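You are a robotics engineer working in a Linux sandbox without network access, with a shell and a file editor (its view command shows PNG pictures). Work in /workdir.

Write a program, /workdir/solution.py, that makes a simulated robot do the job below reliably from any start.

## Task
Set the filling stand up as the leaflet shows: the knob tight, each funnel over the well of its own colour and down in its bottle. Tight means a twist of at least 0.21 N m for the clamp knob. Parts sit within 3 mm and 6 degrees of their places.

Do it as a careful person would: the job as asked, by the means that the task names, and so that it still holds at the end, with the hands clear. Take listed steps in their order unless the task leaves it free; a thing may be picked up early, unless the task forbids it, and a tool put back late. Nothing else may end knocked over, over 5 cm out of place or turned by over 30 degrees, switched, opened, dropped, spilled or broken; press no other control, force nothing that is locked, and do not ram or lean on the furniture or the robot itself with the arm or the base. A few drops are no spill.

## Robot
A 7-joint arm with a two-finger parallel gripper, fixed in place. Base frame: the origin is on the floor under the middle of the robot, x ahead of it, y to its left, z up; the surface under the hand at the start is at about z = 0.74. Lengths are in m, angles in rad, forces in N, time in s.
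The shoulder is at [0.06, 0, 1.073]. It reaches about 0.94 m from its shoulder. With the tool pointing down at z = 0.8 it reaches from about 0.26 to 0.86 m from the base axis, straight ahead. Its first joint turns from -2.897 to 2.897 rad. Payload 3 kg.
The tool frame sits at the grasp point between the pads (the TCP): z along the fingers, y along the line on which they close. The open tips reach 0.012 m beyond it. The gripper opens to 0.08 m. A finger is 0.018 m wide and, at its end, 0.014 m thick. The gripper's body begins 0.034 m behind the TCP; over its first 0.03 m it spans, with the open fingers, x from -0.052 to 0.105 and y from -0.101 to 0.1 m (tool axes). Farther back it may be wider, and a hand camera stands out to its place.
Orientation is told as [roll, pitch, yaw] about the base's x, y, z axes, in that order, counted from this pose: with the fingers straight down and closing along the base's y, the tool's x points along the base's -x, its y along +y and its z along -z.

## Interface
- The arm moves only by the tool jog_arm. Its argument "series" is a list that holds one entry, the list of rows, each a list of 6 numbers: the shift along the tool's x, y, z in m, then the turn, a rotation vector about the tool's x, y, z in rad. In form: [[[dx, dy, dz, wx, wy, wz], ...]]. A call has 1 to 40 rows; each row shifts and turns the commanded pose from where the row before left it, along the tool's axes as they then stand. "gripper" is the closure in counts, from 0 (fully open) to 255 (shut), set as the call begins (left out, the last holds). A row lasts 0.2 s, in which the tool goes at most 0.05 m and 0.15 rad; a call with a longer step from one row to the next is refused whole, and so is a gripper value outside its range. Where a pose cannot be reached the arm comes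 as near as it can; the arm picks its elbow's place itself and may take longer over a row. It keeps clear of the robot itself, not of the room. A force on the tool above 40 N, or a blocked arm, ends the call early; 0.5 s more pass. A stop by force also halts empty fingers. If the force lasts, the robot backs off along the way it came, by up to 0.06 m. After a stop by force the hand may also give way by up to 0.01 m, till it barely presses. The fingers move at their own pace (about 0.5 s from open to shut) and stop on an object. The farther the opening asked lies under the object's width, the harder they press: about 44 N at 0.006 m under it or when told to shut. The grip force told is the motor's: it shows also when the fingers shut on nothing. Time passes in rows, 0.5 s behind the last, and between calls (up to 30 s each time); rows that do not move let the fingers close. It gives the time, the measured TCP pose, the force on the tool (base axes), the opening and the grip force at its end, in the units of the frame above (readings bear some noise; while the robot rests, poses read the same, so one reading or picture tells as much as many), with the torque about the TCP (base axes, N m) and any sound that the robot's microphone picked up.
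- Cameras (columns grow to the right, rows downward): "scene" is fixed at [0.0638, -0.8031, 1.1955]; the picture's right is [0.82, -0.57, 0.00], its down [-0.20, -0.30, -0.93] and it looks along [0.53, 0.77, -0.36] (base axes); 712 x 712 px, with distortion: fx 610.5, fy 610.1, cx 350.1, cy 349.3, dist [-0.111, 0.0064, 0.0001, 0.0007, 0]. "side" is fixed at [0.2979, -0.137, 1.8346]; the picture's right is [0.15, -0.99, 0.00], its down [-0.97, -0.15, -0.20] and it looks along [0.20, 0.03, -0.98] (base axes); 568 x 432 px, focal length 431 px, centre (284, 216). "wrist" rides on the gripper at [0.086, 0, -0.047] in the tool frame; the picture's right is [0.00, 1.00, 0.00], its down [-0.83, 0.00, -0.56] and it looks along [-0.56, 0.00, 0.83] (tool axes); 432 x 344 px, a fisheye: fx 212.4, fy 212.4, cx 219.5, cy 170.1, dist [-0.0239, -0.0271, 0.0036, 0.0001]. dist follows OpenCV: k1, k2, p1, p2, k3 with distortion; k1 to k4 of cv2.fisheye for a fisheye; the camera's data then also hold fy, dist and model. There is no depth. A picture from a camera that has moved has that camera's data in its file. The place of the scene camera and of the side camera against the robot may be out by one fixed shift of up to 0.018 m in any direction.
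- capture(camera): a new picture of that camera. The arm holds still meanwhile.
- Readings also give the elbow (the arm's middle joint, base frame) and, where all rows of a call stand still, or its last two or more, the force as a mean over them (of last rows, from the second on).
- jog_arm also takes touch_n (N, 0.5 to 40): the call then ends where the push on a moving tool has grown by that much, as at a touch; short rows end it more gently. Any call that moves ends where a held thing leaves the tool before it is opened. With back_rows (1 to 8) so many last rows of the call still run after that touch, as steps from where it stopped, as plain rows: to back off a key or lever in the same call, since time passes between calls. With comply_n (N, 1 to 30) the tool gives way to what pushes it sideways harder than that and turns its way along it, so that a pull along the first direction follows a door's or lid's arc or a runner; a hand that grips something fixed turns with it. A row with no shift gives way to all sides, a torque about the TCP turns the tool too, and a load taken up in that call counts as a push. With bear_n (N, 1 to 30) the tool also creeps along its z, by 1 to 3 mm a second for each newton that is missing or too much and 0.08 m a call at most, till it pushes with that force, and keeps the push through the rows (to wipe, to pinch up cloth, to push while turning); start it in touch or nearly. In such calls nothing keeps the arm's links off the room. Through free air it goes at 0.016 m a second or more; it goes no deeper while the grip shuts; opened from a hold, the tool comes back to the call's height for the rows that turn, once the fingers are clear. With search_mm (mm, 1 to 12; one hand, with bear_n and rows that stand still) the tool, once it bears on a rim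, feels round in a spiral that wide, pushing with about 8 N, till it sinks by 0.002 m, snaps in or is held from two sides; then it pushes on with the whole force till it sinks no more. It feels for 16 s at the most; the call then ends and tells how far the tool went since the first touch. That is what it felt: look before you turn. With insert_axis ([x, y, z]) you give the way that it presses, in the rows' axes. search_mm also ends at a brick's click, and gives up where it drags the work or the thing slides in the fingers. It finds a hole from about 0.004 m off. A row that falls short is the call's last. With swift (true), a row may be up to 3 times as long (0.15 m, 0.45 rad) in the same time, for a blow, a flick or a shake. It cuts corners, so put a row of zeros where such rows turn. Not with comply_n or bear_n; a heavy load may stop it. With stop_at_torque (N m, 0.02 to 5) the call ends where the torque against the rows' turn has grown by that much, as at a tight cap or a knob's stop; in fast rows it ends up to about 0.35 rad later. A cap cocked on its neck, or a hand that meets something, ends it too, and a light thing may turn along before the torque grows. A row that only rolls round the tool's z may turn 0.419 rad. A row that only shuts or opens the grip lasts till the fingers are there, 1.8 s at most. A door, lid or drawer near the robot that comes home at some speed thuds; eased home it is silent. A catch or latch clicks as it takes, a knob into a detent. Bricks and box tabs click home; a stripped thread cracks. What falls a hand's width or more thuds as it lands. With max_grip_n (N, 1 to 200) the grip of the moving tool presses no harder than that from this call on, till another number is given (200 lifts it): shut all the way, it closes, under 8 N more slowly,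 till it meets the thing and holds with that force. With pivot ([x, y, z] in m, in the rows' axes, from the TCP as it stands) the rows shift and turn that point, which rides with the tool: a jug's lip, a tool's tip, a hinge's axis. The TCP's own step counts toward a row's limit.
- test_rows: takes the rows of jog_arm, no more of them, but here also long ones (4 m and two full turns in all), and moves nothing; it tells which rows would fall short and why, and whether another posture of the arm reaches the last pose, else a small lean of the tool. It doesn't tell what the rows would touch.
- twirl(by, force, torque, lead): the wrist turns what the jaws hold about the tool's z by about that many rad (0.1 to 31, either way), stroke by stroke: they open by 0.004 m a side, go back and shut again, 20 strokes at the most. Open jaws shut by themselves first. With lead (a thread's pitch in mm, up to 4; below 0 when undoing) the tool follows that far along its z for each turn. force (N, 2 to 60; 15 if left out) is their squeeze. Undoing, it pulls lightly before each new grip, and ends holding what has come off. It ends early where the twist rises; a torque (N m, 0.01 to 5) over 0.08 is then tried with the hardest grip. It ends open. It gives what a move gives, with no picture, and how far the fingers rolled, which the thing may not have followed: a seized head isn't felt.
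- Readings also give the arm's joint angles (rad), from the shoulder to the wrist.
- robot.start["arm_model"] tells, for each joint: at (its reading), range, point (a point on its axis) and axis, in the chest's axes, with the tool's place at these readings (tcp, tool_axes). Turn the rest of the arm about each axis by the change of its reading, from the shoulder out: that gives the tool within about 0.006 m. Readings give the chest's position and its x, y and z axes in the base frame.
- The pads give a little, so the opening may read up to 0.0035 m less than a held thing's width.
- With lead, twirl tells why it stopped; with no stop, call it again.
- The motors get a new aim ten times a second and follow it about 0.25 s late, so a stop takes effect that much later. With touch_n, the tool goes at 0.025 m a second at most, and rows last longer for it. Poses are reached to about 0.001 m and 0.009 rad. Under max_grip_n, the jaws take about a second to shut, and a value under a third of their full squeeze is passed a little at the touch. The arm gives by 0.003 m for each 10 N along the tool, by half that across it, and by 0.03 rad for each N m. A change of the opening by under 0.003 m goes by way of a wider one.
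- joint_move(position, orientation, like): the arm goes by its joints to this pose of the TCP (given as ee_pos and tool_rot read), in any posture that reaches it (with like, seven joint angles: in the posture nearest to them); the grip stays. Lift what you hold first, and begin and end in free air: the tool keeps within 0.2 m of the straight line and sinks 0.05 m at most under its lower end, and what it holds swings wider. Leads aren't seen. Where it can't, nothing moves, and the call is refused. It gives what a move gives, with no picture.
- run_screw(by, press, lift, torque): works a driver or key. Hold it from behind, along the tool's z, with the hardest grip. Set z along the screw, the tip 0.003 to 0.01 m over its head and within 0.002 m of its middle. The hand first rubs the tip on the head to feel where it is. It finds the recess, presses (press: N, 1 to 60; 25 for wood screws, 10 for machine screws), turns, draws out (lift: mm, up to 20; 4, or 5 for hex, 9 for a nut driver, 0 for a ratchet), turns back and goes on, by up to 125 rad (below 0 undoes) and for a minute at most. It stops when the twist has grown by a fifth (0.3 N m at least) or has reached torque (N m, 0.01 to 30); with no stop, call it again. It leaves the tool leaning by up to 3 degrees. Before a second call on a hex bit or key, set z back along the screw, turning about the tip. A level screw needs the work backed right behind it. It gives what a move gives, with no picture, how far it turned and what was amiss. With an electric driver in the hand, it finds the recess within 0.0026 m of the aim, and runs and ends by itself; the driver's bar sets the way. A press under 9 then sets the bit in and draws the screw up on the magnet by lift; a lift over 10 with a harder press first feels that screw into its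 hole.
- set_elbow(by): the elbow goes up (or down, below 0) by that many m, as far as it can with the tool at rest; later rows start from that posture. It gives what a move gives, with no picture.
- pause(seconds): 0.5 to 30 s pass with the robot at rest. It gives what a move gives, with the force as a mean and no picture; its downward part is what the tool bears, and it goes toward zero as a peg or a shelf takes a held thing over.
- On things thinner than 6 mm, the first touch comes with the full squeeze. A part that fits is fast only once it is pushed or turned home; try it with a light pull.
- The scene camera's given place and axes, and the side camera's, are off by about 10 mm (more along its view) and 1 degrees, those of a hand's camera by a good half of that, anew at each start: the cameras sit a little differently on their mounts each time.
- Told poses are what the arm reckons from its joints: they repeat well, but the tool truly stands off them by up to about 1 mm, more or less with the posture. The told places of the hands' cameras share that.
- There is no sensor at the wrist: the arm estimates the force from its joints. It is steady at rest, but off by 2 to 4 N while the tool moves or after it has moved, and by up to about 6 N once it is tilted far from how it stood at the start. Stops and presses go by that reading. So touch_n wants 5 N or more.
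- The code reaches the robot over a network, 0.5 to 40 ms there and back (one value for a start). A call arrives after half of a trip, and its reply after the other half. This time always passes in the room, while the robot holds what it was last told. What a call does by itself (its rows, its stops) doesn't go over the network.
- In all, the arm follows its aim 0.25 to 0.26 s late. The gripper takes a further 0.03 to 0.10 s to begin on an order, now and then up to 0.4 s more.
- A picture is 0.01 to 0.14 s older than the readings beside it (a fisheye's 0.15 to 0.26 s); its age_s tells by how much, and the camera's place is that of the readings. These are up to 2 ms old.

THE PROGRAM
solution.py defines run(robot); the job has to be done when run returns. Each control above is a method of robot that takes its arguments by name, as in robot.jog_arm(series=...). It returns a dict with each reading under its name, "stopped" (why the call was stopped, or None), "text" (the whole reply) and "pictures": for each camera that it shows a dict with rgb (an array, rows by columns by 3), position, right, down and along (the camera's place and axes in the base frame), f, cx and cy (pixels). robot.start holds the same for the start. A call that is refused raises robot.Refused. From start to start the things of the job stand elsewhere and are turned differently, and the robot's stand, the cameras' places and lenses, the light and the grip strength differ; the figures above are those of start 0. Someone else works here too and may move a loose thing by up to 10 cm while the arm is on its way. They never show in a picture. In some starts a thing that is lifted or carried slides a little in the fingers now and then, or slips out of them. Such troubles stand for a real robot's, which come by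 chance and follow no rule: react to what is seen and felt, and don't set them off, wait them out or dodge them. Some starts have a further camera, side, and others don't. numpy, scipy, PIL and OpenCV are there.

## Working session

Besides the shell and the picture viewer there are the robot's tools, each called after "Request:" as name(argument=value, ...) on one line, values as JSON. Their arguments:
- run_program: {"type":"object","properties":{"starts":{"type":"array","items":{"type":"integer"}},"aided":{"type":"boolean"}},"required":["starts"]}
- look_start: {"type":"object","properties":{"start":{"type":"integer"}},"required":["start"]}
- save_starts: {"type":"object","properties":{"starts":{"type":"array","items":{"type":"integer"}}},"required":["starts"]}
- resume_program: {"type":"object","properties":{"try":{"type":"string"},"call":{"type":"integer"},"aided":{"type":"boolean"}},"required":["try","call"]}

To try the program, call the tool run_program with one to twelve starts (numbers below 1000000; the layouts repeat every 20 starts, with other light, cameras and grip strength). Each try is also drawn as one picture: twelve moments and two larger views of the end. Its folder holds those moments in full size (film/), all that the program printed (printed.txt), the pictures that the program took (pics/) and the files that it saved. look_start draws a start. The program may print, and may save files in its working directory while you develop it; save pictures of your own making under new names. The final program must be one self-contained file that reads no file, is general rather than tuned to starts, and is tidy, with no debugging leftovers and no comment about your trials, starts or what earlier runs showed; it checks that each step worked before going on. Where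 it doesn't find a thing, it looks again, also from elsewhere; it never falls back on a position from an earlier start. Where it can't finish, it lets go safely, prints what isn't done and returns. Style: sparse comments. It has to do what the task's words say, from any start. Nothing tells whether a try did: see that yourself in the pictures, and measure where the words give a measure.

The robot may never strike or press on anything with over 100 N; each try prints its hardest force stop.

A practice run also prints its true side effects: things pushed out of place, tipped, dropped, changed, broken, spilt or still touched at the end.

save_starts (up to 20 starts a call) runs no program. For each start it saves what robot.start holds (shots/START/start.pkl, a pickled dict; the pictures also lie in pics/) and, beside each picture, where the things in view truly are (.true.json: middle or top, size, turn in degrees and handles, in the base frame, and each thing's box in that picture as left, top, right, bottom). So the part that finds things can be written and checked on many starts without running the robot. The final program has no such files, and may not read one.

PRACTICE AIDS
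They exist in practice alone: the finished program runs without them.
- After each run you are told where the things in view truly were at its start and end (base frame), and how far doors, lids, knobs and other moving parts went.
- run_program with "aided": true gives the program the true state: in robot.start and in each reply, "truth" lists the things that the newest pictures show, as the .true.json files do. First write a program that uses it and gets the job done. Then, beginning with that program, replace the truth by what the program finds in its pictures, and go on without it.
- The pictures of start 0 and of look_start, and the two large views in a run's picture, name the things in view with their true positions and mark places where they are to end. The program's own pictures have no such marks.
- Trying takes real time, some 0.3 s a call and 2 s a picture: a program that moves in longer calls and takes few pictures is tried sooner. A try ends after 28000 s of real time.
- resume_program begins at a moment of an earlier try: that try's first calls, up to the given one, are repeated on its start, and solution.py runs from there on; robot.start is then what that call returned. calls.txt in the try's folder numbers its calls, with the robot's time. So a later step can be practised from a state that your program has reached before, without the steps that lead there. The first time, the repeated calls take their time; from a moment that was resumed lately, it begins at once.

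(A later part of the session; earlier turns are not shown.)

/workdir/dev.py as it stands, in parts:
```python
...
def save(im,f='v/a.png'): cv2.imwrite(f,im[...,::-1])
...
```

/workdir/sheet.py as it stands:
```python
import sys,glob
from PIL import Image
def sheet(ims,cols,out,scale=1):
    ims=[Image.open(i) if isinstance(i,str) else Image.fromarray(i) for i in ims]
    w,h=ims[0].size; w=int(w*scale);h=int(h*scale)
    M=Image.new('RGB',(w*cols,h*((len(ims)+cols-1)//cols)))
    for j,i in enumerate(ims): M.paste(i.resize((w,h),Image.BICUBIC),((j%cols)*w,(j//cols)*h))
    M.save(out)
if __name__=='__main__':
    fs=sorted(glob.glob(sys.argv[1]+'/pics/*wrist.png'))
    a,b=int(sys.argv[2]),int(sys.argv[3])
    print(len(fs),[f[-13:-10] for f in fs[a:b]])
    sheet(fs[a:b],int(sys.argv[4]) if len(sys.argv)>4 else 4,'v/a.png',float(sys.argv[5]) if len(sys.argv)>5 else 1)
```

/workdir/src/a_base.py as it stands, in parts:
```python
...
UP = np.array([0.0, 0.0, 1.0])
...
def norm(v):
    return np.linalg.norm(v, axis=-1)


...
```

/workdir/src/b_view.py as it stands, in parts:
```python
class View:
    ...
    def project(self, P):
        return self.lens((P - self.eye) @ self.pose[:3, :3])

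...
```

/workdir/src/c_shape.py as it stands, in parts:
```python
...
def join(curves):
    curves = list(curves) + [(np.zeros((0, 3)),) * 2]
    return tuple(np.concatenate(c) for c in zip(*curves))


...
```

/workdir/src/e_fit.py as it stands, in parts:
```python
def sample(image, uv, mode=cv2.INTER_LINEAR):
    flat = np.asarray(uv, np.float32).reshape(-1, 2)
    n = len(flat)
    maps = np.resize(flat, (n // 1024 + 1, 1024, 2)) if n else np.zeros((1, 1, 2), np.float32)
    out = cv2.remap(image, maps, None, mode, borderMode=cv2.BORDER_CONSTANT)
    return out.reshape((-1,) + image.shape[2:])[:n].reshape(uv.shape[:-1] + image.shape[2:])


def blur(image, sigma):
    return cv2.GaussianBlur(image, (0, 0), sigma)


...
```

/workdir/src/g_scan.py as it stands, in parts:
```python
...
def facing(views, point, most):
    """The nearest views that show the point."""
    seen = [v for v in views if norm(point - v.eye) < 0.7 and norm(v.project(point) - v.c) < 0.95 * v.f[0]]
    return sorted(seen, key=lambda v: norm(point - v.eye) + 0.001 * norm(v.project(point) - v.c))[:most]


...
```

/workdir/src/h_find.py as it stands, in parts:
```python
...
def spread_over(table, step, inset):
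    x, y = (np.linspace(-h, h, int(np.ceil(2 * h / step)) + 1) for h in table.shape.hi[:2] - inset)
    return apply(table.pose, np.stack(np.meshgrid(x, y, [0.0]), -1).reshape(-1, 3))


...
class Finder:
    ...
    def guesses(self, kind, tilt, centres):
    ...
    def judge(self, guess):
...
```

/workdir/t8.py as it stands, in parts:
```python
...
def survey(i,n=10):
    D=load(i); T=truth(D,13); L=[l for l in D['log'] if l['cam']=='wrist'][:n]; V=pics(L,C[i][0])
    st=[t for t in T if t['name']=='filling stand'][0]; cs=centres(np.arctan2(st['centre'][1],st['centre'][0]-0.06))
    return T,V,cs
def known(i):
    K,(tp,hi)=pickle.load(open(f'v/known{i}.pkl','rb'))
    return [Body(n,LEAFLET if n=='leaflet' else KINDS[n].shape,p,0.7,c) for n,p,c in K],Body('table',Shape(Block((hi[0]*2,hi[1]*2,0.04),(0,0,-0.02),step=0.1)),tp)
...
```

```bash
cd /workdir && cat src/h_find.py src/x_collect.py; cat dev.py; cat t8.py t9.py
```

```text
def resting(shape, tilt, yaw=0.0):
    """A turned part's pose on level ground at the origin, with its axis tilted by so much."""
    R = rot_z(yaw) @ rot([0, tilt, 0])
    return frame(R, -(R @ shape.middle) * [1, 1, 0] - UP * (shape.skin(0.002) @ R[2]).min())


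class Kind:
    """How a thing is looked for: by a round key of a larger thing, or in each of the ways it can rest."""

    def __init__(self, name, shape, least, key=None, tilts=(0,), lift=0.0):
        self.name, self.shape, self.least, self.key, self.tilts, self.lift = name, shape, least, key, tilts, lift


SIDE = np.pi / 2
KINDS = {k.name: k for k in (
    Kind("stand", STAND, 0.42, key=(tube(26.2, 30.2, 12, 30, 0), WELL_X, 0)),
    Kind("tube board", TUBE_BOARD, 0.4, key=(tube(20.2, 24.3, 8, 64, 0), 0.055, 0.0795)),
    Kind("ring board", RING_BOARD, 0.36, key=(tube(27.6, 31, 8, 22, 0), 0.0543, 0.049)),
    Kind("bridge", BRIDGE, 0.42, key=(Lathe([(20, 0, 1), (20, 10, 1)]), WELL_X, 0), lift=0.02),
    Kind("funnel", FUNNEL, 0.42, tilts=(0, 1.27, np.pi)),
    Kind("cup", CUP, 0.42, tilts=(0, np.pi, 1.35)),
    Kind("knob", KNOB, 0.28, tilts=(0, SIDE)),
    Kind("bottle", BOTTLE, 0.25, tilts=(0, SIDE)))}
FINE, COARSE = Tile(0.048, 32), Tile(0.048, 22)


def find_leaflet(cloud, table):
    """The leaning sheet, as the plane that holds most of the raised points."""
    P = cloud[(cloud[:, 2] > table + 0.04) & (cloud[:, 2] < table + 0.28)] - UP * table
    best = (40, None)
    for yaw in np.radians(np.arange(0, 360, 0.5)) if len(P) else ():
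        Q = P @ rot_z(yaw)
        foot = Q[:, 1] - Q[:, 2] * np.tan(LEAN)
        y = (np.argmax(np.histogram(foot, 400, (0, 2))[0]) + 0.5) * 0.005
        on = np.abs(foot - y) < 0.005
        if on.sum() > best[0]:
            best = (on.sum(), frame(rot_z(yaw)) @ frame(None, (np.percentile(Q[on, 0], [1, 99]).mean(), foot[on].mean(), table)))
    return None if best[1] is None else Body("leaflet", LEAFLET, best[1])


def find_table(views, leaflet, level):
    """The table top as a slab; its four edges are sought around the leaflet, which stands at the back."""
    spans = ((1, np.arange(-0.95, -0.4, 0.003), (-0.4, 0.4)), (1, np.arange(0.1, 0.4, 0.003), (-0.5, 0.5)),
             (0, np.arange(-1.2, -0.3, 0.003), (-0.45, 0.1)), (0, np.arange(0.3, 1.2, 0.003), (-0.45, 0.1)))

    def edge(pose, k, offsets, span):
        P = np.zeros((len(offsets), 40, 3))
        P[..., k], P[..., 1 - k] = offsets[:, None], np.linspace(*span, 40)
        P, total, count = apply(pose, P), 0.0, 20.0
        for v in views:
            uv, n = v.across(P, pose[:3, 1 - k])
            f = sample(v.canvas(False), uv) * (norm(P - v.eye) < 0.8)[..., None]
            total, count = total + (f[..., :2] * probe(n, False)).sum((1, 2)), count + f[..., 2].sum(1)
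        score = total / count
        return score.max(), offsets[np.argmax(score)] if score.max() > 0.12 else offsets[np.argmin(np.abs(offsets))]

    poses = frame(leaflet.pose[:3, :3] @ rot_z(np.radians(np.arange(-9, 9.1, 0.75))), (*leaflet.pose[:2, 3], level))
    pose = max(poses, key=lambda T: edge(T, *spans[0])[0])
    front, back, left, right = (edge(pose, *s)[1] for s in spans)
    return Body("table", Shape(Block((right - left, back - front, 0.04), (0, 0, -0.02), step=0.1)),
                pose @ frame(None, ((left + right) / 2, (front + back) / 2, 0)))


def spread_over(table, step, inset):
    x, y = (np.linspace(-h, h, int(np.ceil(2 * h / step)) + 1) for h in table.shape.hi[:2] - inset)
    return apply(table.pose, np.stack(np.meshgrid(x, y, [0.0]), -1).reshape(-1, 3))


def swing(kind, spot, views, level):
    """The larger thing, turned about the place where its key was seen till its outline fits best."""
    _, x, y = kind.key
    P, D = kind.shape.edges(100 * UP)
    flat = np.flatnonzero(np.abs(D[:, 2]) < 0.5)
    P, D = (a[flat[::len(flat) // 200 + 1]] for a in (P, D))
    turns = frame(rot_z(np.radians(np.arange(0, 360, 2))), (*spot[:2], level))
    poses = np.concatenate([turns @ frame(None, (s * x, -y, 0)) for s in (-1, 1)])
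    score = sum(v.response(apply(poses, P), D @ np.swapaxes(poses[:, :3, :3], 1, 2), sigma=1.0).mean(1) for v in views)
    return Body(kind.name, kind.shape, poses[np.argmax(score)], score.max() / len(views))


def tint(views, P, others=()):
    """Above 0 where the points look green, below 0 where they look orange."""
    colours = np.concatenate([sample(v.rgb, v.project(P[v.sees(P, others)])) for v in views]).astype(float)
    return np.mean((colours[:, 1] - colours[:, 0]) / (colours[:, :2].sum(1) + 20)) if len(colours) else 0.0


def wells_tint(stand, views):
    return [tint(views, apply(stand.pose, circle(0.0282, 0.029, 0.006, x)[0])) for x in (-WELL_X, WELL_X)]


def funnel_tint(funnel, views, others=()):
    return tint(views, apply(funnel.pose, np.concatenate([circle(0.028, z, 0.01)[0] for z in (0.058, 0.068, 0.078)])), others)


def leeway(body, shift, turn):
    """The ways in which a thing at rest may be off its supposed pose."""
    if KINDS[body.name].key:
        return freedom((shift, shift, 0.001), (0, 0, turn))
    return np.vstack([freedom((shift, shift, 0.004)), freedom((0, 0, 0), (turn, turn, 0), body.pose[:3, :3])])


class Finder:
    def __init__(self, views, table, known=()):
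        self.canvases, self.table, self.known = [v.fresh() for v in views], table, []
        for body in known:
            self.explain(body)

    def explain(self, body):
        self.known.append(body)
        solid = Body("", Shape(*body.shape.parts[1:]), body.pose) if "board" in body.name else body
        for v in self.canvases:
            v.wipe(body)
            v.cover(solid)

    def views(self, point, most=5):
        return facing(self.canvases, point, most)

    def clashes(self, body):
        skin = apply(body.pose, body.shape.skin(0.012))
        return any(b.sdf(skin).min() < -0.006 or body.sdf(b.middle[None])[0] < 0 for b in self.known)

    def vivid(self, centres):
        """The places near which something strongly green or orange is still unexplained."""
        votes = np.zeros(len(centres))
        for v in self.canvases:
            red = v.log[..., 0] - v.log[..., 1]
            y, x = np.nonzero(cv2.erode(((red < -0.12) | (red > 0.38)) * v.free, np.ones((2, 2))))
            P = v.on_level(np.c_[x, y][::len(x) // 2000 + 1], self.table + 0.04)
            votes += (np.abs(P[:, None, :2] - centres[:, :2]).max(2) < 0.08).sum(0) > 5
        return centres[votes >= min(2, len(self.canvases))]

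    def guesses(self, kind, tilt, centres):
        if kind.key:
            key = Body("", Shape(kind.key[0]), frame(None, UP * kind.lift))
            spots = [(s.middle, self.views(s.middle, 4)) for s in candidates([key], self.canvases, centres, FINE, 8)]
            swung = [swing(kind, p, views, self.table + kind.lift) for p, views in spots if views]
            return sorted(swung, key=lambda b: -b.score)[:3]
        yaws = np.radians(np.arange(0, 360, 15)) if 0 < tilt < np.pi else [0]
        pose = shifted(resting(kind.shape, tilt), UP * 0.003)
        bodies = [Body(kind.name, kind.shape, frame(rot_z(a)) @ pose) for a in yaws]
        return candidates(bodies, self.canvases, centres, FINE if len(yaws) == 1 else COARSE, 5, 5 if len(yaws) == 1 else 4)

    def judge(self, guess):
        views = self.views(guess.middle)
        if not views:
            return guess.at(guess.pose, 0.0)
        upright = abs(guess.pose[2, 2]) > 0.9
        turn = 0.02 if KINDS[guess.name].key else 0.15 if guess.name in ("cup", "knob") or not upright else 0.01
        body = fit(guess, views, leeway(guess, 0.003, turn), self.known, tries=200, rounds=4)
        if body.name == "stand":
            orange, green = wells_tint(body, views)
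            body = body.at(body.pose @ frame(rot_z(np.pi * (orange > green))), body.score * (abs(orange - green) > 0.1))
        if body.name == "funnel":
            body.tint = funnel_tint(body, views, self.known)
            body.score *= not -0.15 < body.tint < 0.04
        body.score *= not self.clashes(body)
        return body

    def find(self, name, centres, count=1):
        kind, pool, found = KINDS[name], [], []
        centres = np.c_[centres[:, :2], np.full(len(centres), self.table)]
        if name == "funnel":
            centres = self.vivid(centres)
        for tilt in kind.tilts:
            pool += [self.judge(g) for g in self.guesses(kind, tilt, centres)]
            pool.sort(key=lambda b: -b.score)
            self.pool = pool
            sure = kind.least if tilt == kind.tilts[-1] else kind.least + 0.1
            for body in pool:
                if body.score > sure and len(found) < count and not self.clashes(body) and \
                        all(norm(body.middle - f.middle) > 0.04 for f in found):
                    found.append(body)
                    self.explain(body)
            if len(found) == count:
                break
        return found

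import pickle, time
def pose(r): return frame(Rotation.from_euler('xyz',r['tool_rot']).as_matrix()@TOOL_DOWN,r['ee_pos'])
class A:
    def __init__(s,robot):
        s.robot=robot; s.r=robot.start; s.log=[]; s.K=Kinematics(robot.start)
    @property
    def q(s): return np.array(s.r['joint angles'])
    def jm(s,T):
        az=np.arctan2(T[1,3],T[0,3]-0.06)
        seeds=np.array([s.q,[az,0.2,0,2,0,1,0]])
        q,ok=s.K.ik(np.array([T,T]),seeds,margin=0.1)
        if not ok.any(): print('no ik',T[:3,3]); return False
        q=q[1] if ok[1] else q[0]
        t=time.time(); t0=s.r['t']; q0=s.q
        try:
            s.r=s.robot.joint_move(position=T[:3,3].tolist(),orientation=Rotation.from_matrix(T[:3,:3]@TOOL_DOWN).as_euler('xyz').tolist(),like=q.tolist())
        except s.robot.Refused as e:
            print('refused',e); return False
        if 0: print('jm real %.1f sim %.1f maxdq %.2f'%(time.time()-t,s.r['t']-t0,np.abs(q-q0).max()),(s.q-q).round(3),np.round(gap(T,pose(s.r)),4),s.r['stopped'])
        return True
    def go(s,T,**kw):
        A_=pose(s.r); d,a=gap(A_,T)
        n=int(max(1,np.ceil(d/0.04),np.ceil(a/0.13)))
        P=blend(A_,T,np.linspace(0,1,n+1)); D=inv(P[:-1])@P[1:]
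        rows=np.c_[D[:,:3,3],rotvec(D[:,:3,:3])].tolist()
        s.r=s.robot.jog_arm(series=[rows],**kw)
        if s.r['stopped']: print('jog',n,np.round(gap(T,pose(s.r)),4),s.r['stopped'],s.r['wrist_force'])
    def cap(s,c='wrist',tag=''):
        r0=s.r
        s.r=s.robot.pause(seconds=0.5)
        if 0: print('  settle',np.round(gap(pose(r0),pose(s.r)),4))
        r=s.robot.capture(camera=c)
        s.log.append(dict(pic=r['pictures'][c],cam=c,r={k:v for k,v in s.r.items() if k not in('truth','pictures')},truth=r.get('truth'),tag=tag))
def hand(az,r,z,pitch=0,yaw=0,roll=0):
    return frame(rot_z(az)@rot([roll,0,0])@rot([0,pitch,0])@rot_z(yaw)@TOOL_DOWN,[0.06+r*np.cos(az),r*np.sin(az),z])
def at(p,yaw=0,pitch=0,roll=0):
    return frame(rot_z(yaw)@rot([roll,0,0])@rot([0,pitch,0])@TOOL_DOWN,p)
import pickle,glob,time,sys,os,json
for f in sorted(glob.glob('/workdir/src/[a-w]_*.py')): exec(compile(open(f).read(),f,'exec'))
from sheet import sheet
np.set_printoptions(precision=4,suppress=True,linewidth=200)
def load(i):
    f=glob.glob(f'/workdir/runs/00[56]_start{i}/log.pkl')[0] if isinstance(i,int) else i+'/log.pkl'
    return pickle.load(open(f,'rb'))
def tpose(r): return frame(Rotation.from_euler('xyz',r['tool_rot']).as_matrix()@TOOL_DOWN,r['ee_pos'])
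def truth(D,k=None):
    T={}
    for t in D['start']['truth']: T[(t['name'],tuple(t['centre']))]=t
    for l in D['log'][:k]:
        for t in l['truth'] or []: T.setdefault((t['name'],tuple(t['centre'])),t)
    return list(T.values())
M0=frame(rot([-0.0028,0.0047,-0.0078]),[-0.0062,-0.00423,-0.01358])
def rect(v,o,ex,ey,xr,yr,res=0.00025,grid=0.01):
    xs=np.arange(xr[0],xr[1],res); ys=np.arange(yr[1],yr[0],-res)
    P=np.array(o)+xs[None,:,None]*np.array(ex)+ys[:,None,None]*np.array(ey)
    uv=v.project(P).astype(np.float32)
    im=cv2.remap(v.rgb,uv[...,0],uv[...,1],cv2.INTER_CUBIC)
    if grid:
        for gx in np.arange(np.ceil(xr[0]/grid-1e-6),xr[1]/grid):
            for gy in np.arange(np.ceil(yr[0]/grid-1e-6),yr[1]/grid):
                c=(int(round((gx*grid-xr[0])/res)),int(round((yr[1]-gy*grid)/res)))
                cv2.drawMarker(im,c,(255,0,255) if gx==0 or gy==0 else (0,255,255),cv2.MARKER_CROSS,5,1)
    return im
def save(im,f='v/a.png'): cv2.imwrite(f,im[...,::-1])
def pics(L,M):
    return [Picture(l['pic'],M,Body('hand',hand_shape(l['r']['gripper_width']),tpose(l['r']))) for l in L]
def overlay(v,bodies,z=3,crop=None,others=(),pad=12):
    im=cv2.resize(v.rgb,None,fx=z,fy=z,interpolation=cv2.INTER_CUBIC); U=[]
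    for b in bodies:
        P,D=v.outline(b,[o for o in others if o is not b]); uv=(v.project(P)+0.5)*z-0.5; U.append(uv)
        for u in uv: cv2.circle(im,(int(round(u[0]*4)),int(round(u[1]*4))),4 if z>2 else 1,(255,0,255),-1,cv2.LINE_AA,2)
    if crop:
        U=np.concatenate(U)
        if not len(U): return np.zeros((crop,crop,3),np.uint8)
        c=(U.min(0)+U.max(0))/2; s=(U.max(0)-U.min(0)).max()+pad*z
        A=np.array([[crop/s,0,crop/2-c[0]*crop/s],[0,crop/s,crop/2-c[1]*crop/s]])
        im=cv2.warpAffine(cv2.resize(v.rgb,None,fx=z,fy=z,interpolation=cv2.INTER_CUBIC),A,(crop,crop),flags=cv2.INTER_LINEAR)
        for u in U@A[:,:2].T+A[:,2]: cv2.circle(im,(int(round(u[0]*4)),int(round(u[1]*4))),4,(255,0,255),-1,cv2.LINE_AA,2)
    return im
def yawof(T): return np.degrees(np.arctan2(T[1,0],T[0,0]))
def geofit(build,p0,cases,iters=8,name=''):
    """cases: list of (pose, views, ways, others); fits geometry with poses"""
    keys=list(p0); p=np.array([p0[k] for k in keys],float); poses=[c[0] for c in cases]
    def raw(sh,eye):
        cs=[]
        for part,I in zip(sh.parts,sh.inverse):
            P,D=part.edges(apply(I,eye[None])[0]); cs.append((apply(part.pose,P),D@part.pose[:3,:3].T))
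        return join(cs)
    for it in range(iters):
        sp=max(0.9,2.2-0.3*it)
        sh=build(**dict(zip(keys,p))); shs=[build(**dict(zip(keys,p+0.002*np.eye(len(p))[k]))) for k in range(len(p))]
        N=len(p)+sum(len(c[2]) for c in cases); H=np.eye(N)*0.5; g=np.zeros(N); o=len(p)
        for ci,(T0,views,ways,others) in enumerate(cases):
            T=poses[ci]; b=Body('',sh,T)
            for v in views:
                eye=apply(inv(T),v.eye[None])[0]; P,D=raw(sh,eye); W=apply(T,P); D=D@T[:3,:3].T
                k=~sh.hides(eye,P)&v.sees(W,others)&(norm(np.cross(D,unit(W-v.eye)))>0.3)
                R=[raw(s,eye)[0] for s in shs]
                if k.sum()<5 or any(len(r)!=len(P) for r in R): continue
                W,D=W[k],D[k]; uv,n=v.across(W,D); off,st=v.nearest_edge(uv,n,sp,sh.clear)
                J=np.zeros((len(W),N))
                for j,r in enumerate(R): J[:,j]=((v.project(apply(T,r[k]))-uv)*n).sum(-1)/0.002
                flow=ways[:,None,:3]+np.cross(ways[:,None,3:],W-b.middle)
                J[:,o:o+len(ways)]=((v.project(W+0.01*flow)-uv)*n).sum(-1).T/0.01
                w=st/(1+(off/(0.7*sp))**2)**2; H+=J.T@(w[:,None]*J); g+=J.T@(w*off)
            o+=len(ways)
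        x=np.linalg.solve(H,g)*1.3; p+=x[:len(p)]; o=len(p)
        for ci,c in enumerate(cases):
            poses[ci]=nudge(poses[ci],Body('',sh,poses[ci]).middle,x[o:o+len(c[2])]@c[2]); o+=len(c[2])
    sd=np.sqrt(np.diag(np.linalg.inv(H)))[:len(p)]*0.4
    print(name,' '.join('%s=%.2f(%.2f)'%t for t in zip(keys,p,sd)))
    for T,c in list(zip(poses,cases))[:6]: print('   ',(T[:3,3]-c[0][:3,3])*1000,round(yawof(T)-yawof(c[0]),2))
    return build(**dict(zip(keys,p))),poses
def mountfit(cases,M,iters=6,intr=False):
    """cases: [body, views, ways]"""
    allv={id(v):v for c in cases for v in c[1]}.values()
    for it in range(iters):
        sp=max(0.9,3-0.5*it); nm=10 if intr else 6
        N=nm+sum(len(c[2]) for c in cases); H=np.eye(N)*0.5; g=np.zeros(N); o=nm; rs=[]
        for c in cases:
            b,views,ways=c
            for v in views:
                W,D=v.outline(b)
                if len(W)<5: continue
                uv,n=v.across(W,D); off,st=v.nearest_edge(uv,n,sp,b.shape.clear); J=np.zeros((len(W),N))
                for j in range(6):
                    d=np.eye(6)[j]*(0.001 if j<3 else 0.005)*0.01
                    v.remount(M@frame(rot(d[3:]),d[:3])); J[:,j]=((v.project(W)-uv)*n).sum(-1)/0.01
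                v.remount(M)
                if intr:
                    e=uv-v.c; J[:,6]=(e*n).sum(-1)*0.005; J[:,7:9]=n; J[:,9]=(e*n).sum(-1)*(norm(e)/212)**2*0.005
                flow=ways[:,None,:3]+np.cross(ways[:,None,3:],W-b.middle)
                J[:,o:o+len(ways)]=((v.project(W+0.01*flow)-uv)*n).sum(-1).T/0.01
                w=st/(1+(off/(0.7*sp))**2)**2; H+=J.T@(w[:,None]*J); g+=J.T@(w*off); rs.append(np.abs(off[st>0.7]))
            o+=len(ways)
        x=np.linalg.solve(H,g)*1.3; o=nm
        M=M@frame(rot(x[3:6]*0.005),x[:3]*0.001)
        for v in allv:
            v.remount(M)
            if intr: v.f=v.f*(1+0.005*x[6]); v.c=v.c+x[7:9]; v.k[0]+=0.005*x[9]
        for c in cases:
            c[0]=c[0].at(nudge(c[0].pose,c[0].middle,x[o:o+len(c[2])]@c[2])); o+=len(c[2])
    print('mount',M[:3,3]*1000,rotvec(M[:3,:3]),'res',np.median(np.concatenate(rs)),(v.f,v.c,v.k) if intr else '')
    return M
from dev import *
C=pickle.load(open('v/cal.pkl','rb'))
def centres(az):
    g=np.stack(np.meshgrid(np.arange(-0.5,1.2,0.096),np.arange(-1.2,1.2,0.096)),-1).reshape(-1,2)
    r=norm(g-[0.06,0]); a=np.abs(wrap(np.arctan2(g[:,1],g[:,0]-0.06)-az))
    return g[(r>0.3)&(r<1.0)&(a<1.05)]
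def report(b,T):
    T=[t for t in T if b.name.split()[-1] in t['name'].split()[-1]]
    d=[norm(np.array(t['centre'])-b.middle) for t in T]; t=T[np.argmin(d)]
    return '%s %.2f %s t%d/%d%s'%(b.name,b.score,((b.middle-t['centre'])*1000).round().astype(int),np.degrees(np.arccos(min(1,b.pose[2,2]))),t['tilt'],' y%.1f'%wrap(yawof(b.pose)-t['yaw'],360) if not isinstance(b.shape.parts[0],Lathe) else ' c%.2f'%b.tint if b.tint else '')
def survey(i,n=10):
    D=load(i); T=truth(D,13); L=[l for l in D['log'] if l['cam']=='wrist'][:n]; V=pics(L,C[i][0])
    st=[t for t in T if t['name']=='filling stand'][0]; cs=centres(np.arctan2(st['centre'][1],st['centre'][0]-0.06))
    return T,V,cs
def known(i):
    K,(tp,hi)=pickle.load(open(f'v/known{i}.pkl','rb'))
    return [Body(n,LEAFLET if n=='leaflet' else KINDS[n].shape,p,0.7,c) for n,p,c in K],Body('table',Shape(Block((hi[0]*2,hi[1]*2,0.04),(0,0,-0.02),step=0.1)),tp)
if __name__=='__main__':
  for i in map(int,sys.argv[1:]):
    T,V,cs=survey(i); t=time.time()
    lf=find_leaflet(C[i][1],0.74); lf=fit(lf,V,freedom((0.015,0.002,0),(0,0,0.005),lf.pose[:3,:3]))
    F=Finder(V,0.74,[lf]); tb=find_table(F.canvases,lf,0.74); cs=spread_over(tb,0.094,0.1); out=[]
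    for name,n in (('stand',1),('tube board',1),('bridge',1),('ring board',1),('funnel',2),('cup',2),('knob',1)):
        f=F.find(name,cs,n); rest=[b.score for b in F.pool if all(norm(b.middle-x.middle)>0.03 for x in f)]
        bad=[b for b in f if min(norm(np.array(t['centre'])-b.middle) for t in T)>0.007]
        out.append(' | '.join(report(b,T) if b in bad else '%s %.2f'%(name[:4],b.score) for b in f)+(' MISSING' if len(f)<n else '')+' (%.2f)'%max(rest+[0]))
    print(i,'%.0fs'%(time.time()-t),'; '.join(out),flush=True)
    pickle.dump(([(b.name,b.pose,b.tint) for b in F.known],(tb.pose,tb.shape.hi)),open(f'v/known{i}.pkl','wb'))
from t8 import *
for i in map(int,sys.argv[1:]):
    T,V,cs=survey(i)
    try: K=pickle.load(open(f'v/known{i}.pkl','rb'))
    except Exception: continue
    K=[Body(n,LEAFLET if n=='leaflet' else KINDS[n].shape,p) for n,p in K]
    F=Finder(V,0.74,K); kind=KINDS['bottle']
    A=np.array([b.middle[:2] for b in K if b.name in('stand','ring board','tube board')]); cs=cs[norm(cs[:,None]-A).min(1)<0.4]
    rb=[b for b in K if b.name=='ring board'][0]; P=apply(rb.pose,np.array([[0,-0.02,0.008],[0.07,-0.02,0.008],[-0.07,-0.02,0.008]])); c=np.concatenate([sample(v.log,v.project(P)) for v in F.views(rb.middle)])
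    print(i,len(cs),'board chroma',np.median(c[:,2]-c[:,0]).round(2),[t['tilt'] for t in T if t['name']=='open bottle'])
    for tilt in kind.tilts:
        t=time.time(); G=F.guesses(kind,tilt,np.c_[cs,np.full(len(cs),0.74)])
        print('  %.1fs'%(time.time()-t),' | '.join('%.2f>'%g.score+report(F.judge(g),T)[7:] for g in G))
```

```bash
cd /workdir && cat > t9.py <<'EOF'
from t8 import *
for i in map(int,sys.argv[1:]):
    T,V,cs=survey(i)
    K,tb=known(i); K=[b for b in K if b.name!='knob']
    F=Finder(V,0.74,K); kind=KINDS['bottle']
    cs=spread_over(tb,0.094,0.1)
    print(i,len(cs),[t['tilt'] for t in T if t['name']=='open bottle'])
    for tilt in kind.tilts:
        t=time.time(); G=F.guesses(kind,tilt,cs); t1=time.time()-t
        J=[F.judge(g) for g in G]
        TB=[t for t in T if t['name']=='open bottle']
        def rep(g,b):
            d=[norm(np.array(t['centre'])-b.middle) for t in TB]
            return '%.2f>%.2f%s'%(g.score,b.score,'*%d'%(min(d)*1000) if min(d)<0.04 else '')
        print('  %.1fs'%t1,' | '.join(rep(g,b) for g,b in zip(G,J)),flush=True)
EOF
export OMP_NUM_THREADS=1 OPENBLAS_NUM_THREADS=1
(python3 t9.py 0 1 2 3 4 5 6 7 8 9 > v/o1.txt 2>&1 &) ; python3 t9.py 10 11 12 13 14 15 16 17 18 19 > v/o2.txt 2>&1; sleep 8; cat v/o1.txt v/o2.txt
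```

```text
0 104 [0, 0]
  1.2s 0.14>0.26*2 | 0.13>0.19*5 | 0.11>0.12 | 0.10>0.13 | 0.10>0.08
  12.5s 0.13>0.18 | 0.12>0.21 | 0.11>0.16 | 0.11>0.26 | 0.11>0.13
1 104 [90, 0]
  1.3s 0.09>0.00 | 0.09>0.16 | 0.09>0.14 | 0.08>0.13*4 | 0.08>0.08
  13.4s 0.14>0.23*6 | 0.12>0.25*37 | 0.12>0.23 | 0.12>0.22 | 0.12>0.37
2 104 [0, 0]
  1.3s 0.24>0.33*4 | 0.17>0.30*2 | 0.12>0.11 | 0.09>0.15 | 0.09>0.09
  10.4s 0.12>0.16 | 0.11>0.15 | 0.11>0.17 | 0.11>0.17 | 0.11>0.14
3 104 [0, 0]
  0.6s 0.13>0.19*5 | 0.11>0.09 | 0.10>0.14*4 | 0.09>0.12 | 0.08>0.12
  7.5s 0.12>0.00 | 0.11>0.16 | 0.11>0.19 | 0.11>0.30 | 0.11>0.16
4 104 [0, 0]
  0.7s 0.21>0.35*2 | 0.13>0.20 | 0.12>0.21*2 | 0.11>0.20 | 0.10>0.08
  10.0s 0.14>0.29 | 0.13>0.23 | 0.12>0.20 | 0.11>0.19 | 0.11>0.24
5 104 [0, 0]
  1.2s 0.24>0.35*4 | 0.15>0.24*1 | 0.11>0.09 | 0.08>0.11 | 0.08>0.10
  12.1s 0.14>0.26 | 0.12>0.19 | 0.12>0.18 | 0.12>0.18 | 0.12>0.16
6 104 [0, 0]
  1.0s 0.23>0.35*2 | 0.11>0.14 | 0.10>0.12 | 0.08>0.07 | 0.08>0.08
  8.6s 0.11>0.18 | 0.11>0.18 | 0.10>0.13 | 0.10>0.16 | 0.10>0.00
7 104 [90, 0]
  0.8s 0.10>0.17*1 | 0.09>0.09 | 0.09>0.10 | 0.08>0.07 | 0.08>0.08
  10.9s 0.15>0.32*37 | 0.14>0.23*7 | 0.13>0.20 | 0.12>0.21 | 0.12>0.17
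8 104 [90, 0]
  1.1s 0.11>0.12 | 0.09>0.08 | 0.09>0.14*3 | 0.09>0.10 | 0.08>0.11
  11.4s 0.20>0.33*4 | 0.17>0.27*33 | 0.13>0.22 | 0.12>0.20 | 0.11>0.15
9 104 [82, 0]
  1.2s 0.12>0.21*3 | 0.11>0.11 | 0.10>0.14 | 0.10>0.20 | 0.10>0.17
  11.8s 0.19>0.30*4 | 0.16>0.27*33 | 0.14>0.23*30 | 0.13>0.19 | 0.12>0.24
10 104 [0, 0]
  1.3s 0.25>0.39*3 | 0.10>0.10 | 0.10>0.16*1 | 0.08>0.08 | 0.08>0.07
  12.0s 0.11>0.18 | 0.11>0.12 | 0.11>0.14 | 0.10>0.12 | 0.10>0.15
11 104 [0, 89]
  1.2s 0.17>0.32*5 | 0.11>0.17 | 0.10>0.12 | 0.09>0.09 | 0.09>0.15
  12.2s 0.18>0.28*1 | 0.15>0.00 | 0.14>0.18 | 0.14>0.25 | 0.13>0.25
12 104 [90, 0]
  1.3s 0.19>0.28*5 | 0.09>0.11 | 0.08>0.11 | 0.08>0.11 | 0.08>0.16
  10.5s 0.15>0.00 | 0.12>0.18 | 0.12>0.27*5 | 0.12>0.20 | 0.11>0.23
13 104 [90, 0]
  0.7s 0.21>0.31*4 | 0.10>0.10 | 0.09>0.10 | 0.08>0.13 | 0.08>0.08
  7.7s 0.13>0.22*12 | 0.11>0.19 | 0.11>0.14 | 0.11>0.16 | 0.11>0.29*37
14 104 [0, 0]
  0.7s 0.22>0.34*2 | 0.19>0.25*0 | 0.11>0.16 | 0.09>0.09 | 0.08>0.10
  8.3s 0.12>0.19 | 0.12>0.18 | 0.11>0.18 | 0.11>0.16 | 0.11>0.19
15 104 [0, 90]
  1.0s 0.25>0.36*3 | 0.10>0.19 | 0.10>0.09 | 0.09>0.08 | 0.09>0.14
  11.9s 0.29>0.41*3 | 0.24>0.33*32 | 0.17>0.22 | 0.12>0.18 | 0.12>0.21*25
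16 104 [90, 0]
  1.0s 0.15>0.19*4 | 0.09>0.07 | 0.09>0.10 | 0.08>0.12 | 0.08>0.08
  9.4s 0.22>0.35*4 | 0.17>0.28*33 | 0.13>0.18 | 0.11>0.15 | 0.11>0.14
17 104 [90, 90]
  0.8s 0.11>0.11 | 0.11>0.10 | 0.09>0.11 | 0.08>0.16 | 0.08>0.09
  10.1s 0.22>0.31*1 | 0.16>0.21*31 | 0.14>0.20*7 | 0.13>0.19 | 0.13>0.18
18 104 [0, 0]
  1.1s 0.15>0.22*4 | 0.11>0.17 | 0.10>0.27 | 0.10>0.15*4 | 0.09>0.10
  11.5s 0.16>0.20 | 0.12>0.17 | 0.11>0.18 | 0.11>0.14 | 0.10>0.12
19 104 [0, 0]
  1.3s 0.14>0.32*7 | 0.09>0.09 | 0.09>0.15 | 0.08>0.07 | 0.08>0.10
  11.4s 0.14>0.24 | 0.13>0.30 | 0.12>0.18 | 0.11>0.17 | 0.11>0.17
```

```bash
cd /workdir && cat > t12.py <<'EOF'
from t8 import *
rows=[]
for i in map(int,sys.argv[1:]):
    T,V,cs=survey(i,13)
    for t in T:
        if t['name']!='open bottle': continue
        c=np.array(t['centre']); vs=facing(V,c,5); row=[]
        for v in vs:
            uv=v.project(c); s=0.11*v.f[0]/norm(c-v.eye); n=190
            A=np.array([[n/2/s,0,n/2-uv[0]*n/2/s],[0,n/2/s,n/2-uv[1]*n/2/s]])
            row.append(cv2.warpAffine(v.rgb,A,(n,n),flags=cv2.INTER_CUBIC))
        while len(row)<5: row.append(np.zeros((190,190,3),np.uint8))
        im=np.hstack(row); cv2.putText(im,'%d t%d'%(i,t['tilt']),(3,14),0,0.5,(255,255,0),1); rows.append(im)
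h=(len(rows)+1)//2
while len(rows)<2*h: rows.append(rows[0]*0)
save(np.hstack([np.vstack(rows[:h]),np.vstack(rows[h:])]))
EOF
python3 t12.py 1 3 6 8 10 19
```

```text
(no output)
```

View /workdir/v/a.png

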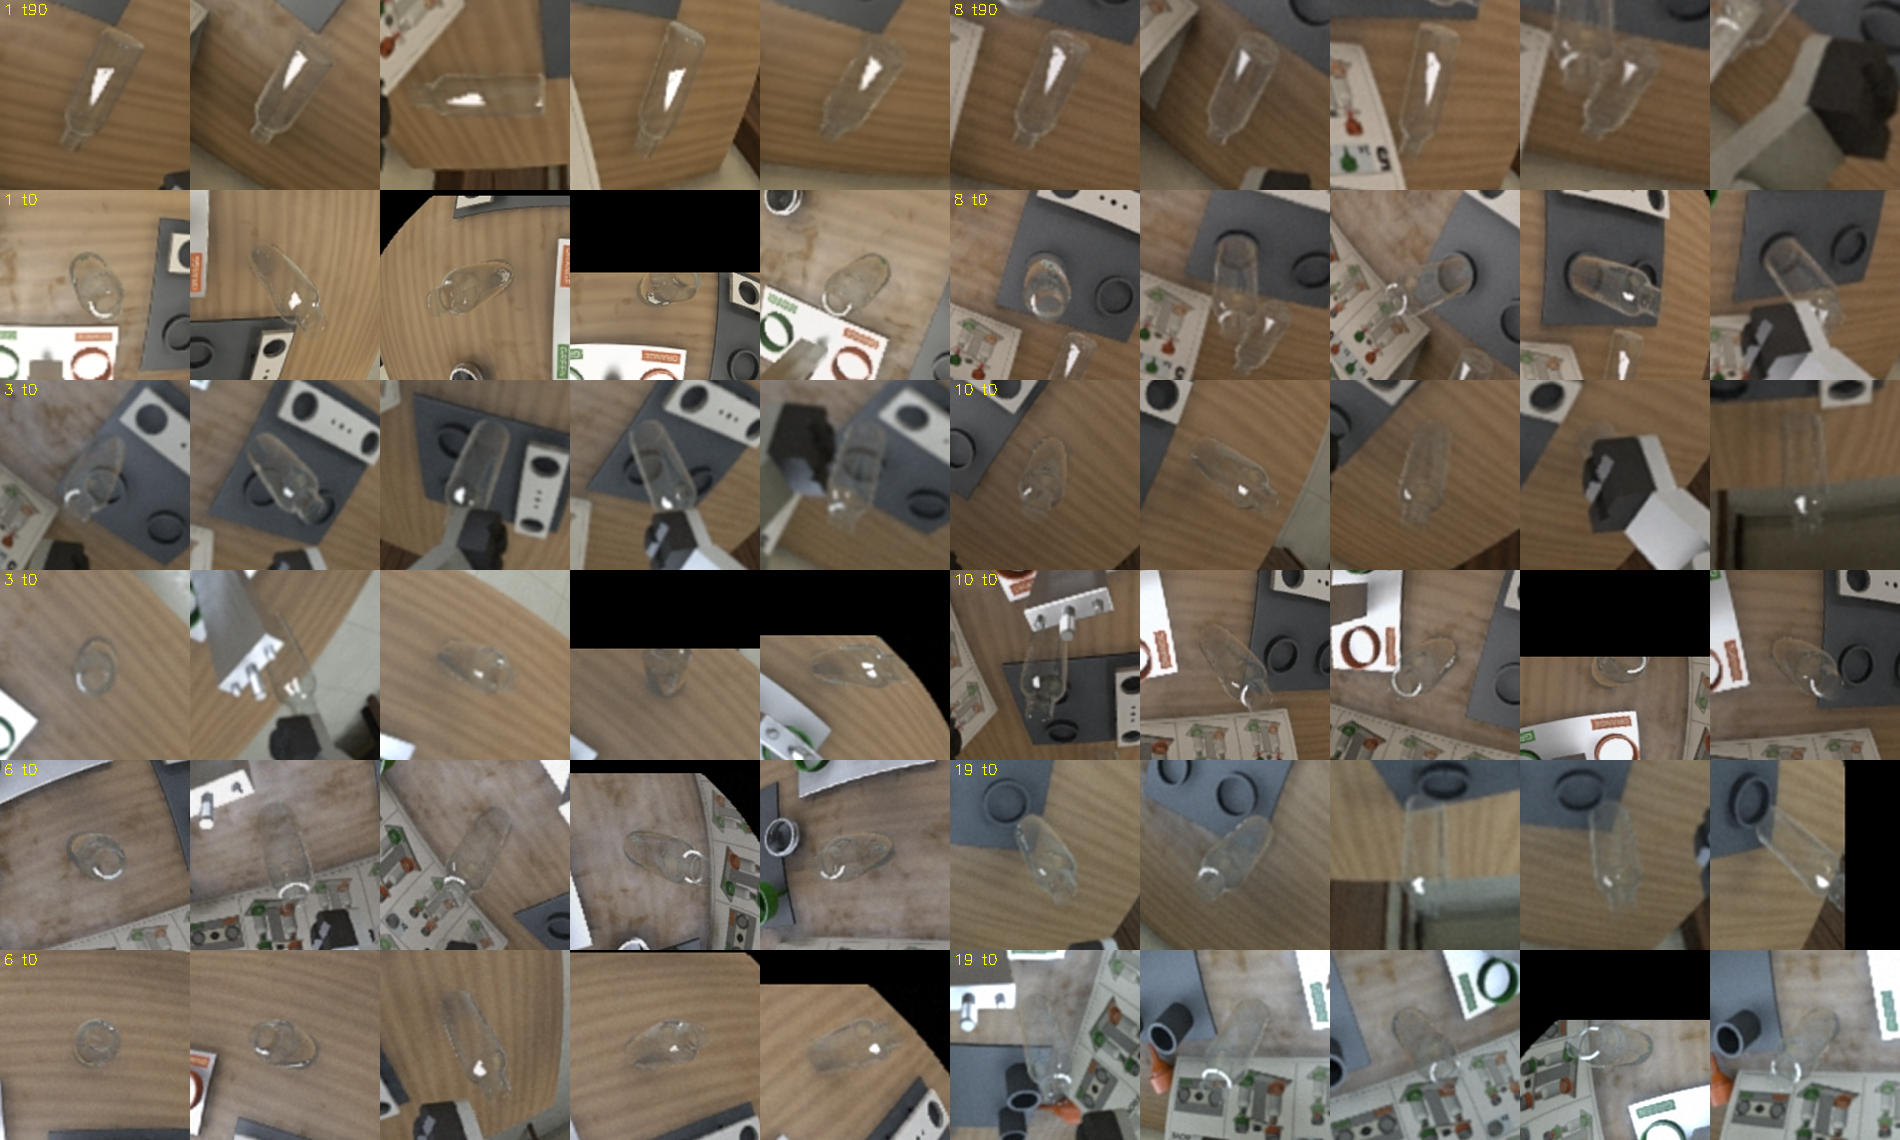

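```bash
cd /workdir && cat > t13.py <<'EOF'
from t8 import *
def glints(v):
    white=blur(v.rgb.min(2).astype(np.float32),0.6)
    base=cv2.morphologyEx(white,cv2.MORPH_OPEN,np.ones((15,15)))
    return np.clip((white-base-30)/50,0,1)*np.clip((white-130)/60,0,1)
ims=[]
for i in map(int,sys.argv[1:]):
    T,V,cs=survey(i)
    K,tb=known(i); K=[b for b in K if b.name!='knob']
    F=Finder(V,0.74,K)
    TB=[t for t in T if t['name']=='open bottle']
    P=spread_over(tb,0.006,0.08); out=[]
    G=[glints(v)*cv2.erode(v.free,np.ones((3,3))) for v in F.canvases]
    for h in (0.118,0.045):
        Q=P+h*UP; tot=0; cnt=0
        for v,g in zip(F.canvases,G):
            d=norm(Q-v.eye); uv=v.project(Q)
            dist=cv2.distanceTransform((g<0.5).astype(np.uint8),cv2.DIST_L2,3)
            miss=sample(dist,uv)*d/v.f[0]
            w=sample(blur(v.free.astype(np.float32),3),uv)/d**2*(d<0.6)
            tot=tot+w*np.exp(-(miss/0.025)**4); cnt=cnt+w
        s=tot/(cnt+8); found=[]
        for k in np.argsort(-s)[:3000]:
            if len(found)<5 and all(norm(Q[k]-Q[j])>0.06 for j in found): found.append(k)
        def rep(k):
            d=[norm(np.array(t['centre'])[:2]-Q[k,:2]) for t in TB]; t=TB[np.argmin(d)]
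            return '%.2f%s'%(s[k],'*%d'%(min(d)*1000) if min(d)<0.06 and (t['tilt']>45)==(h<0.1) else '')
        out.append(' '.join(rep(k) for k in found))
    print(i,[t['tilt'] for t in TB],' || '.join(out),flush=True)
EOF
export OMP_NUM_THREADS=1 OPENBLAS_NUM_THREADS=1
python3 t13.py 0 1 2 3 4 5 6 7 8 9 > v/o1.txt 2>&1 &  python3 t13.py 10 11 12 13 14 15 16 17 18 19 > v/o2.txt 2>&1; wait; cat v/o1.txt v/o2.txt
```

```text
0 [0, 0] 0.70*13 0.61*17 0.23*44 0.04*51 0.03 || 0.35 0.23 0.22 0.16 0.15
1 [90, 0] 0.54*9 0.40 0.39 0.27 0.24 || 0.69*37 0.45 0.28 0.26 0.25*24
2 [0, 0] 0.80*10 0.67*11 0.09 0.06 0.03*49 || 0.30 0.30 0.24 0.17 0.16
3 [0, 0] 0.80*11 0.39*19 0.07 0.02 0.01*49 || 0.28 0.23 0.20 0.07 0.05
4 [0, 0] 0.79*17 0.76*20 0.39*47 0.35*52 0.09*45 || 0.50 0.38 0.25 0.21 0.17
5 [0, 0] 0.79*15 0.46*16 0.28 0.20 0.11 || 0.28 0.21 0.18 0.15 0.11
6 [0, 0] 0.77*22 0.55*22 0.19 0.17*40 0.12*39 || 0.32 0.29 0.22 0.19 0.13
7 [90, 0] 0.64*3 0.30 0.28 0.05 0.01 || 0.40 0.26 0.24 0.23*22 0.08
8 [90, 0] 0.61*10 0.44 0.40 0.25 0.25 || 0.70*59 0.30*4 0.28 0.17 0.09
9 [82, 0] 0.48 0.46*20 0.41 0.21 0.14 || 0.58*31 0.21 0.21*29 0.02 0.01
10 [0, 0] 0.75*14 0.71*15 0.05*52 0.02 0.01 || 0.33 0.30 0.21 0.12 0.08
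11 [0, 89] 0.80*16 0.66 0.50 0.50 0.48 || 0.82*12 0.82 0.70*48 0.45 0.19
12 [90, 0] 0.80*13 0.51 0.44 0.26 0.19 || 0.74*4 0.42 0.40*58 0.21 0.19
13 [90, 0] 0.78*15 0.36 0.26 0.19 0.18 || 0.73*58 0.26 0.12 0.09*11 0.08
14 [0, 0] 0.70*22 0.25*25 0.03 0.02*38 0.02*37 || 0.32 0.20 0.14 0.01 0.00
15 [0, 90] 0.75*12 0.48 0.37 0.35 0.21 || 0.58 0.43 0.41*15 0.34 0.22
16 [90, 0] 0.75*21 0.44 0.41 0.34 0.28 || 0.67*27 0.32 0.25 0.23 0.16*35
17 [90, 90] 0.59 0.51 0.46 0.38 0.37 || 0.74*51 0.52*56 0.49*7 0.46*14 0.46
18 [0, 0] 0.70*17 0.68*16 0.03 0.03*55 0.03*46 || 0.29 0.20 0.16 0.15 0.15
19 [0, 0] 0.79*14 0.41*8 0.19*51 0.12*52 0.08 || 0.26 0.24 0.19 0.18 0.14
```

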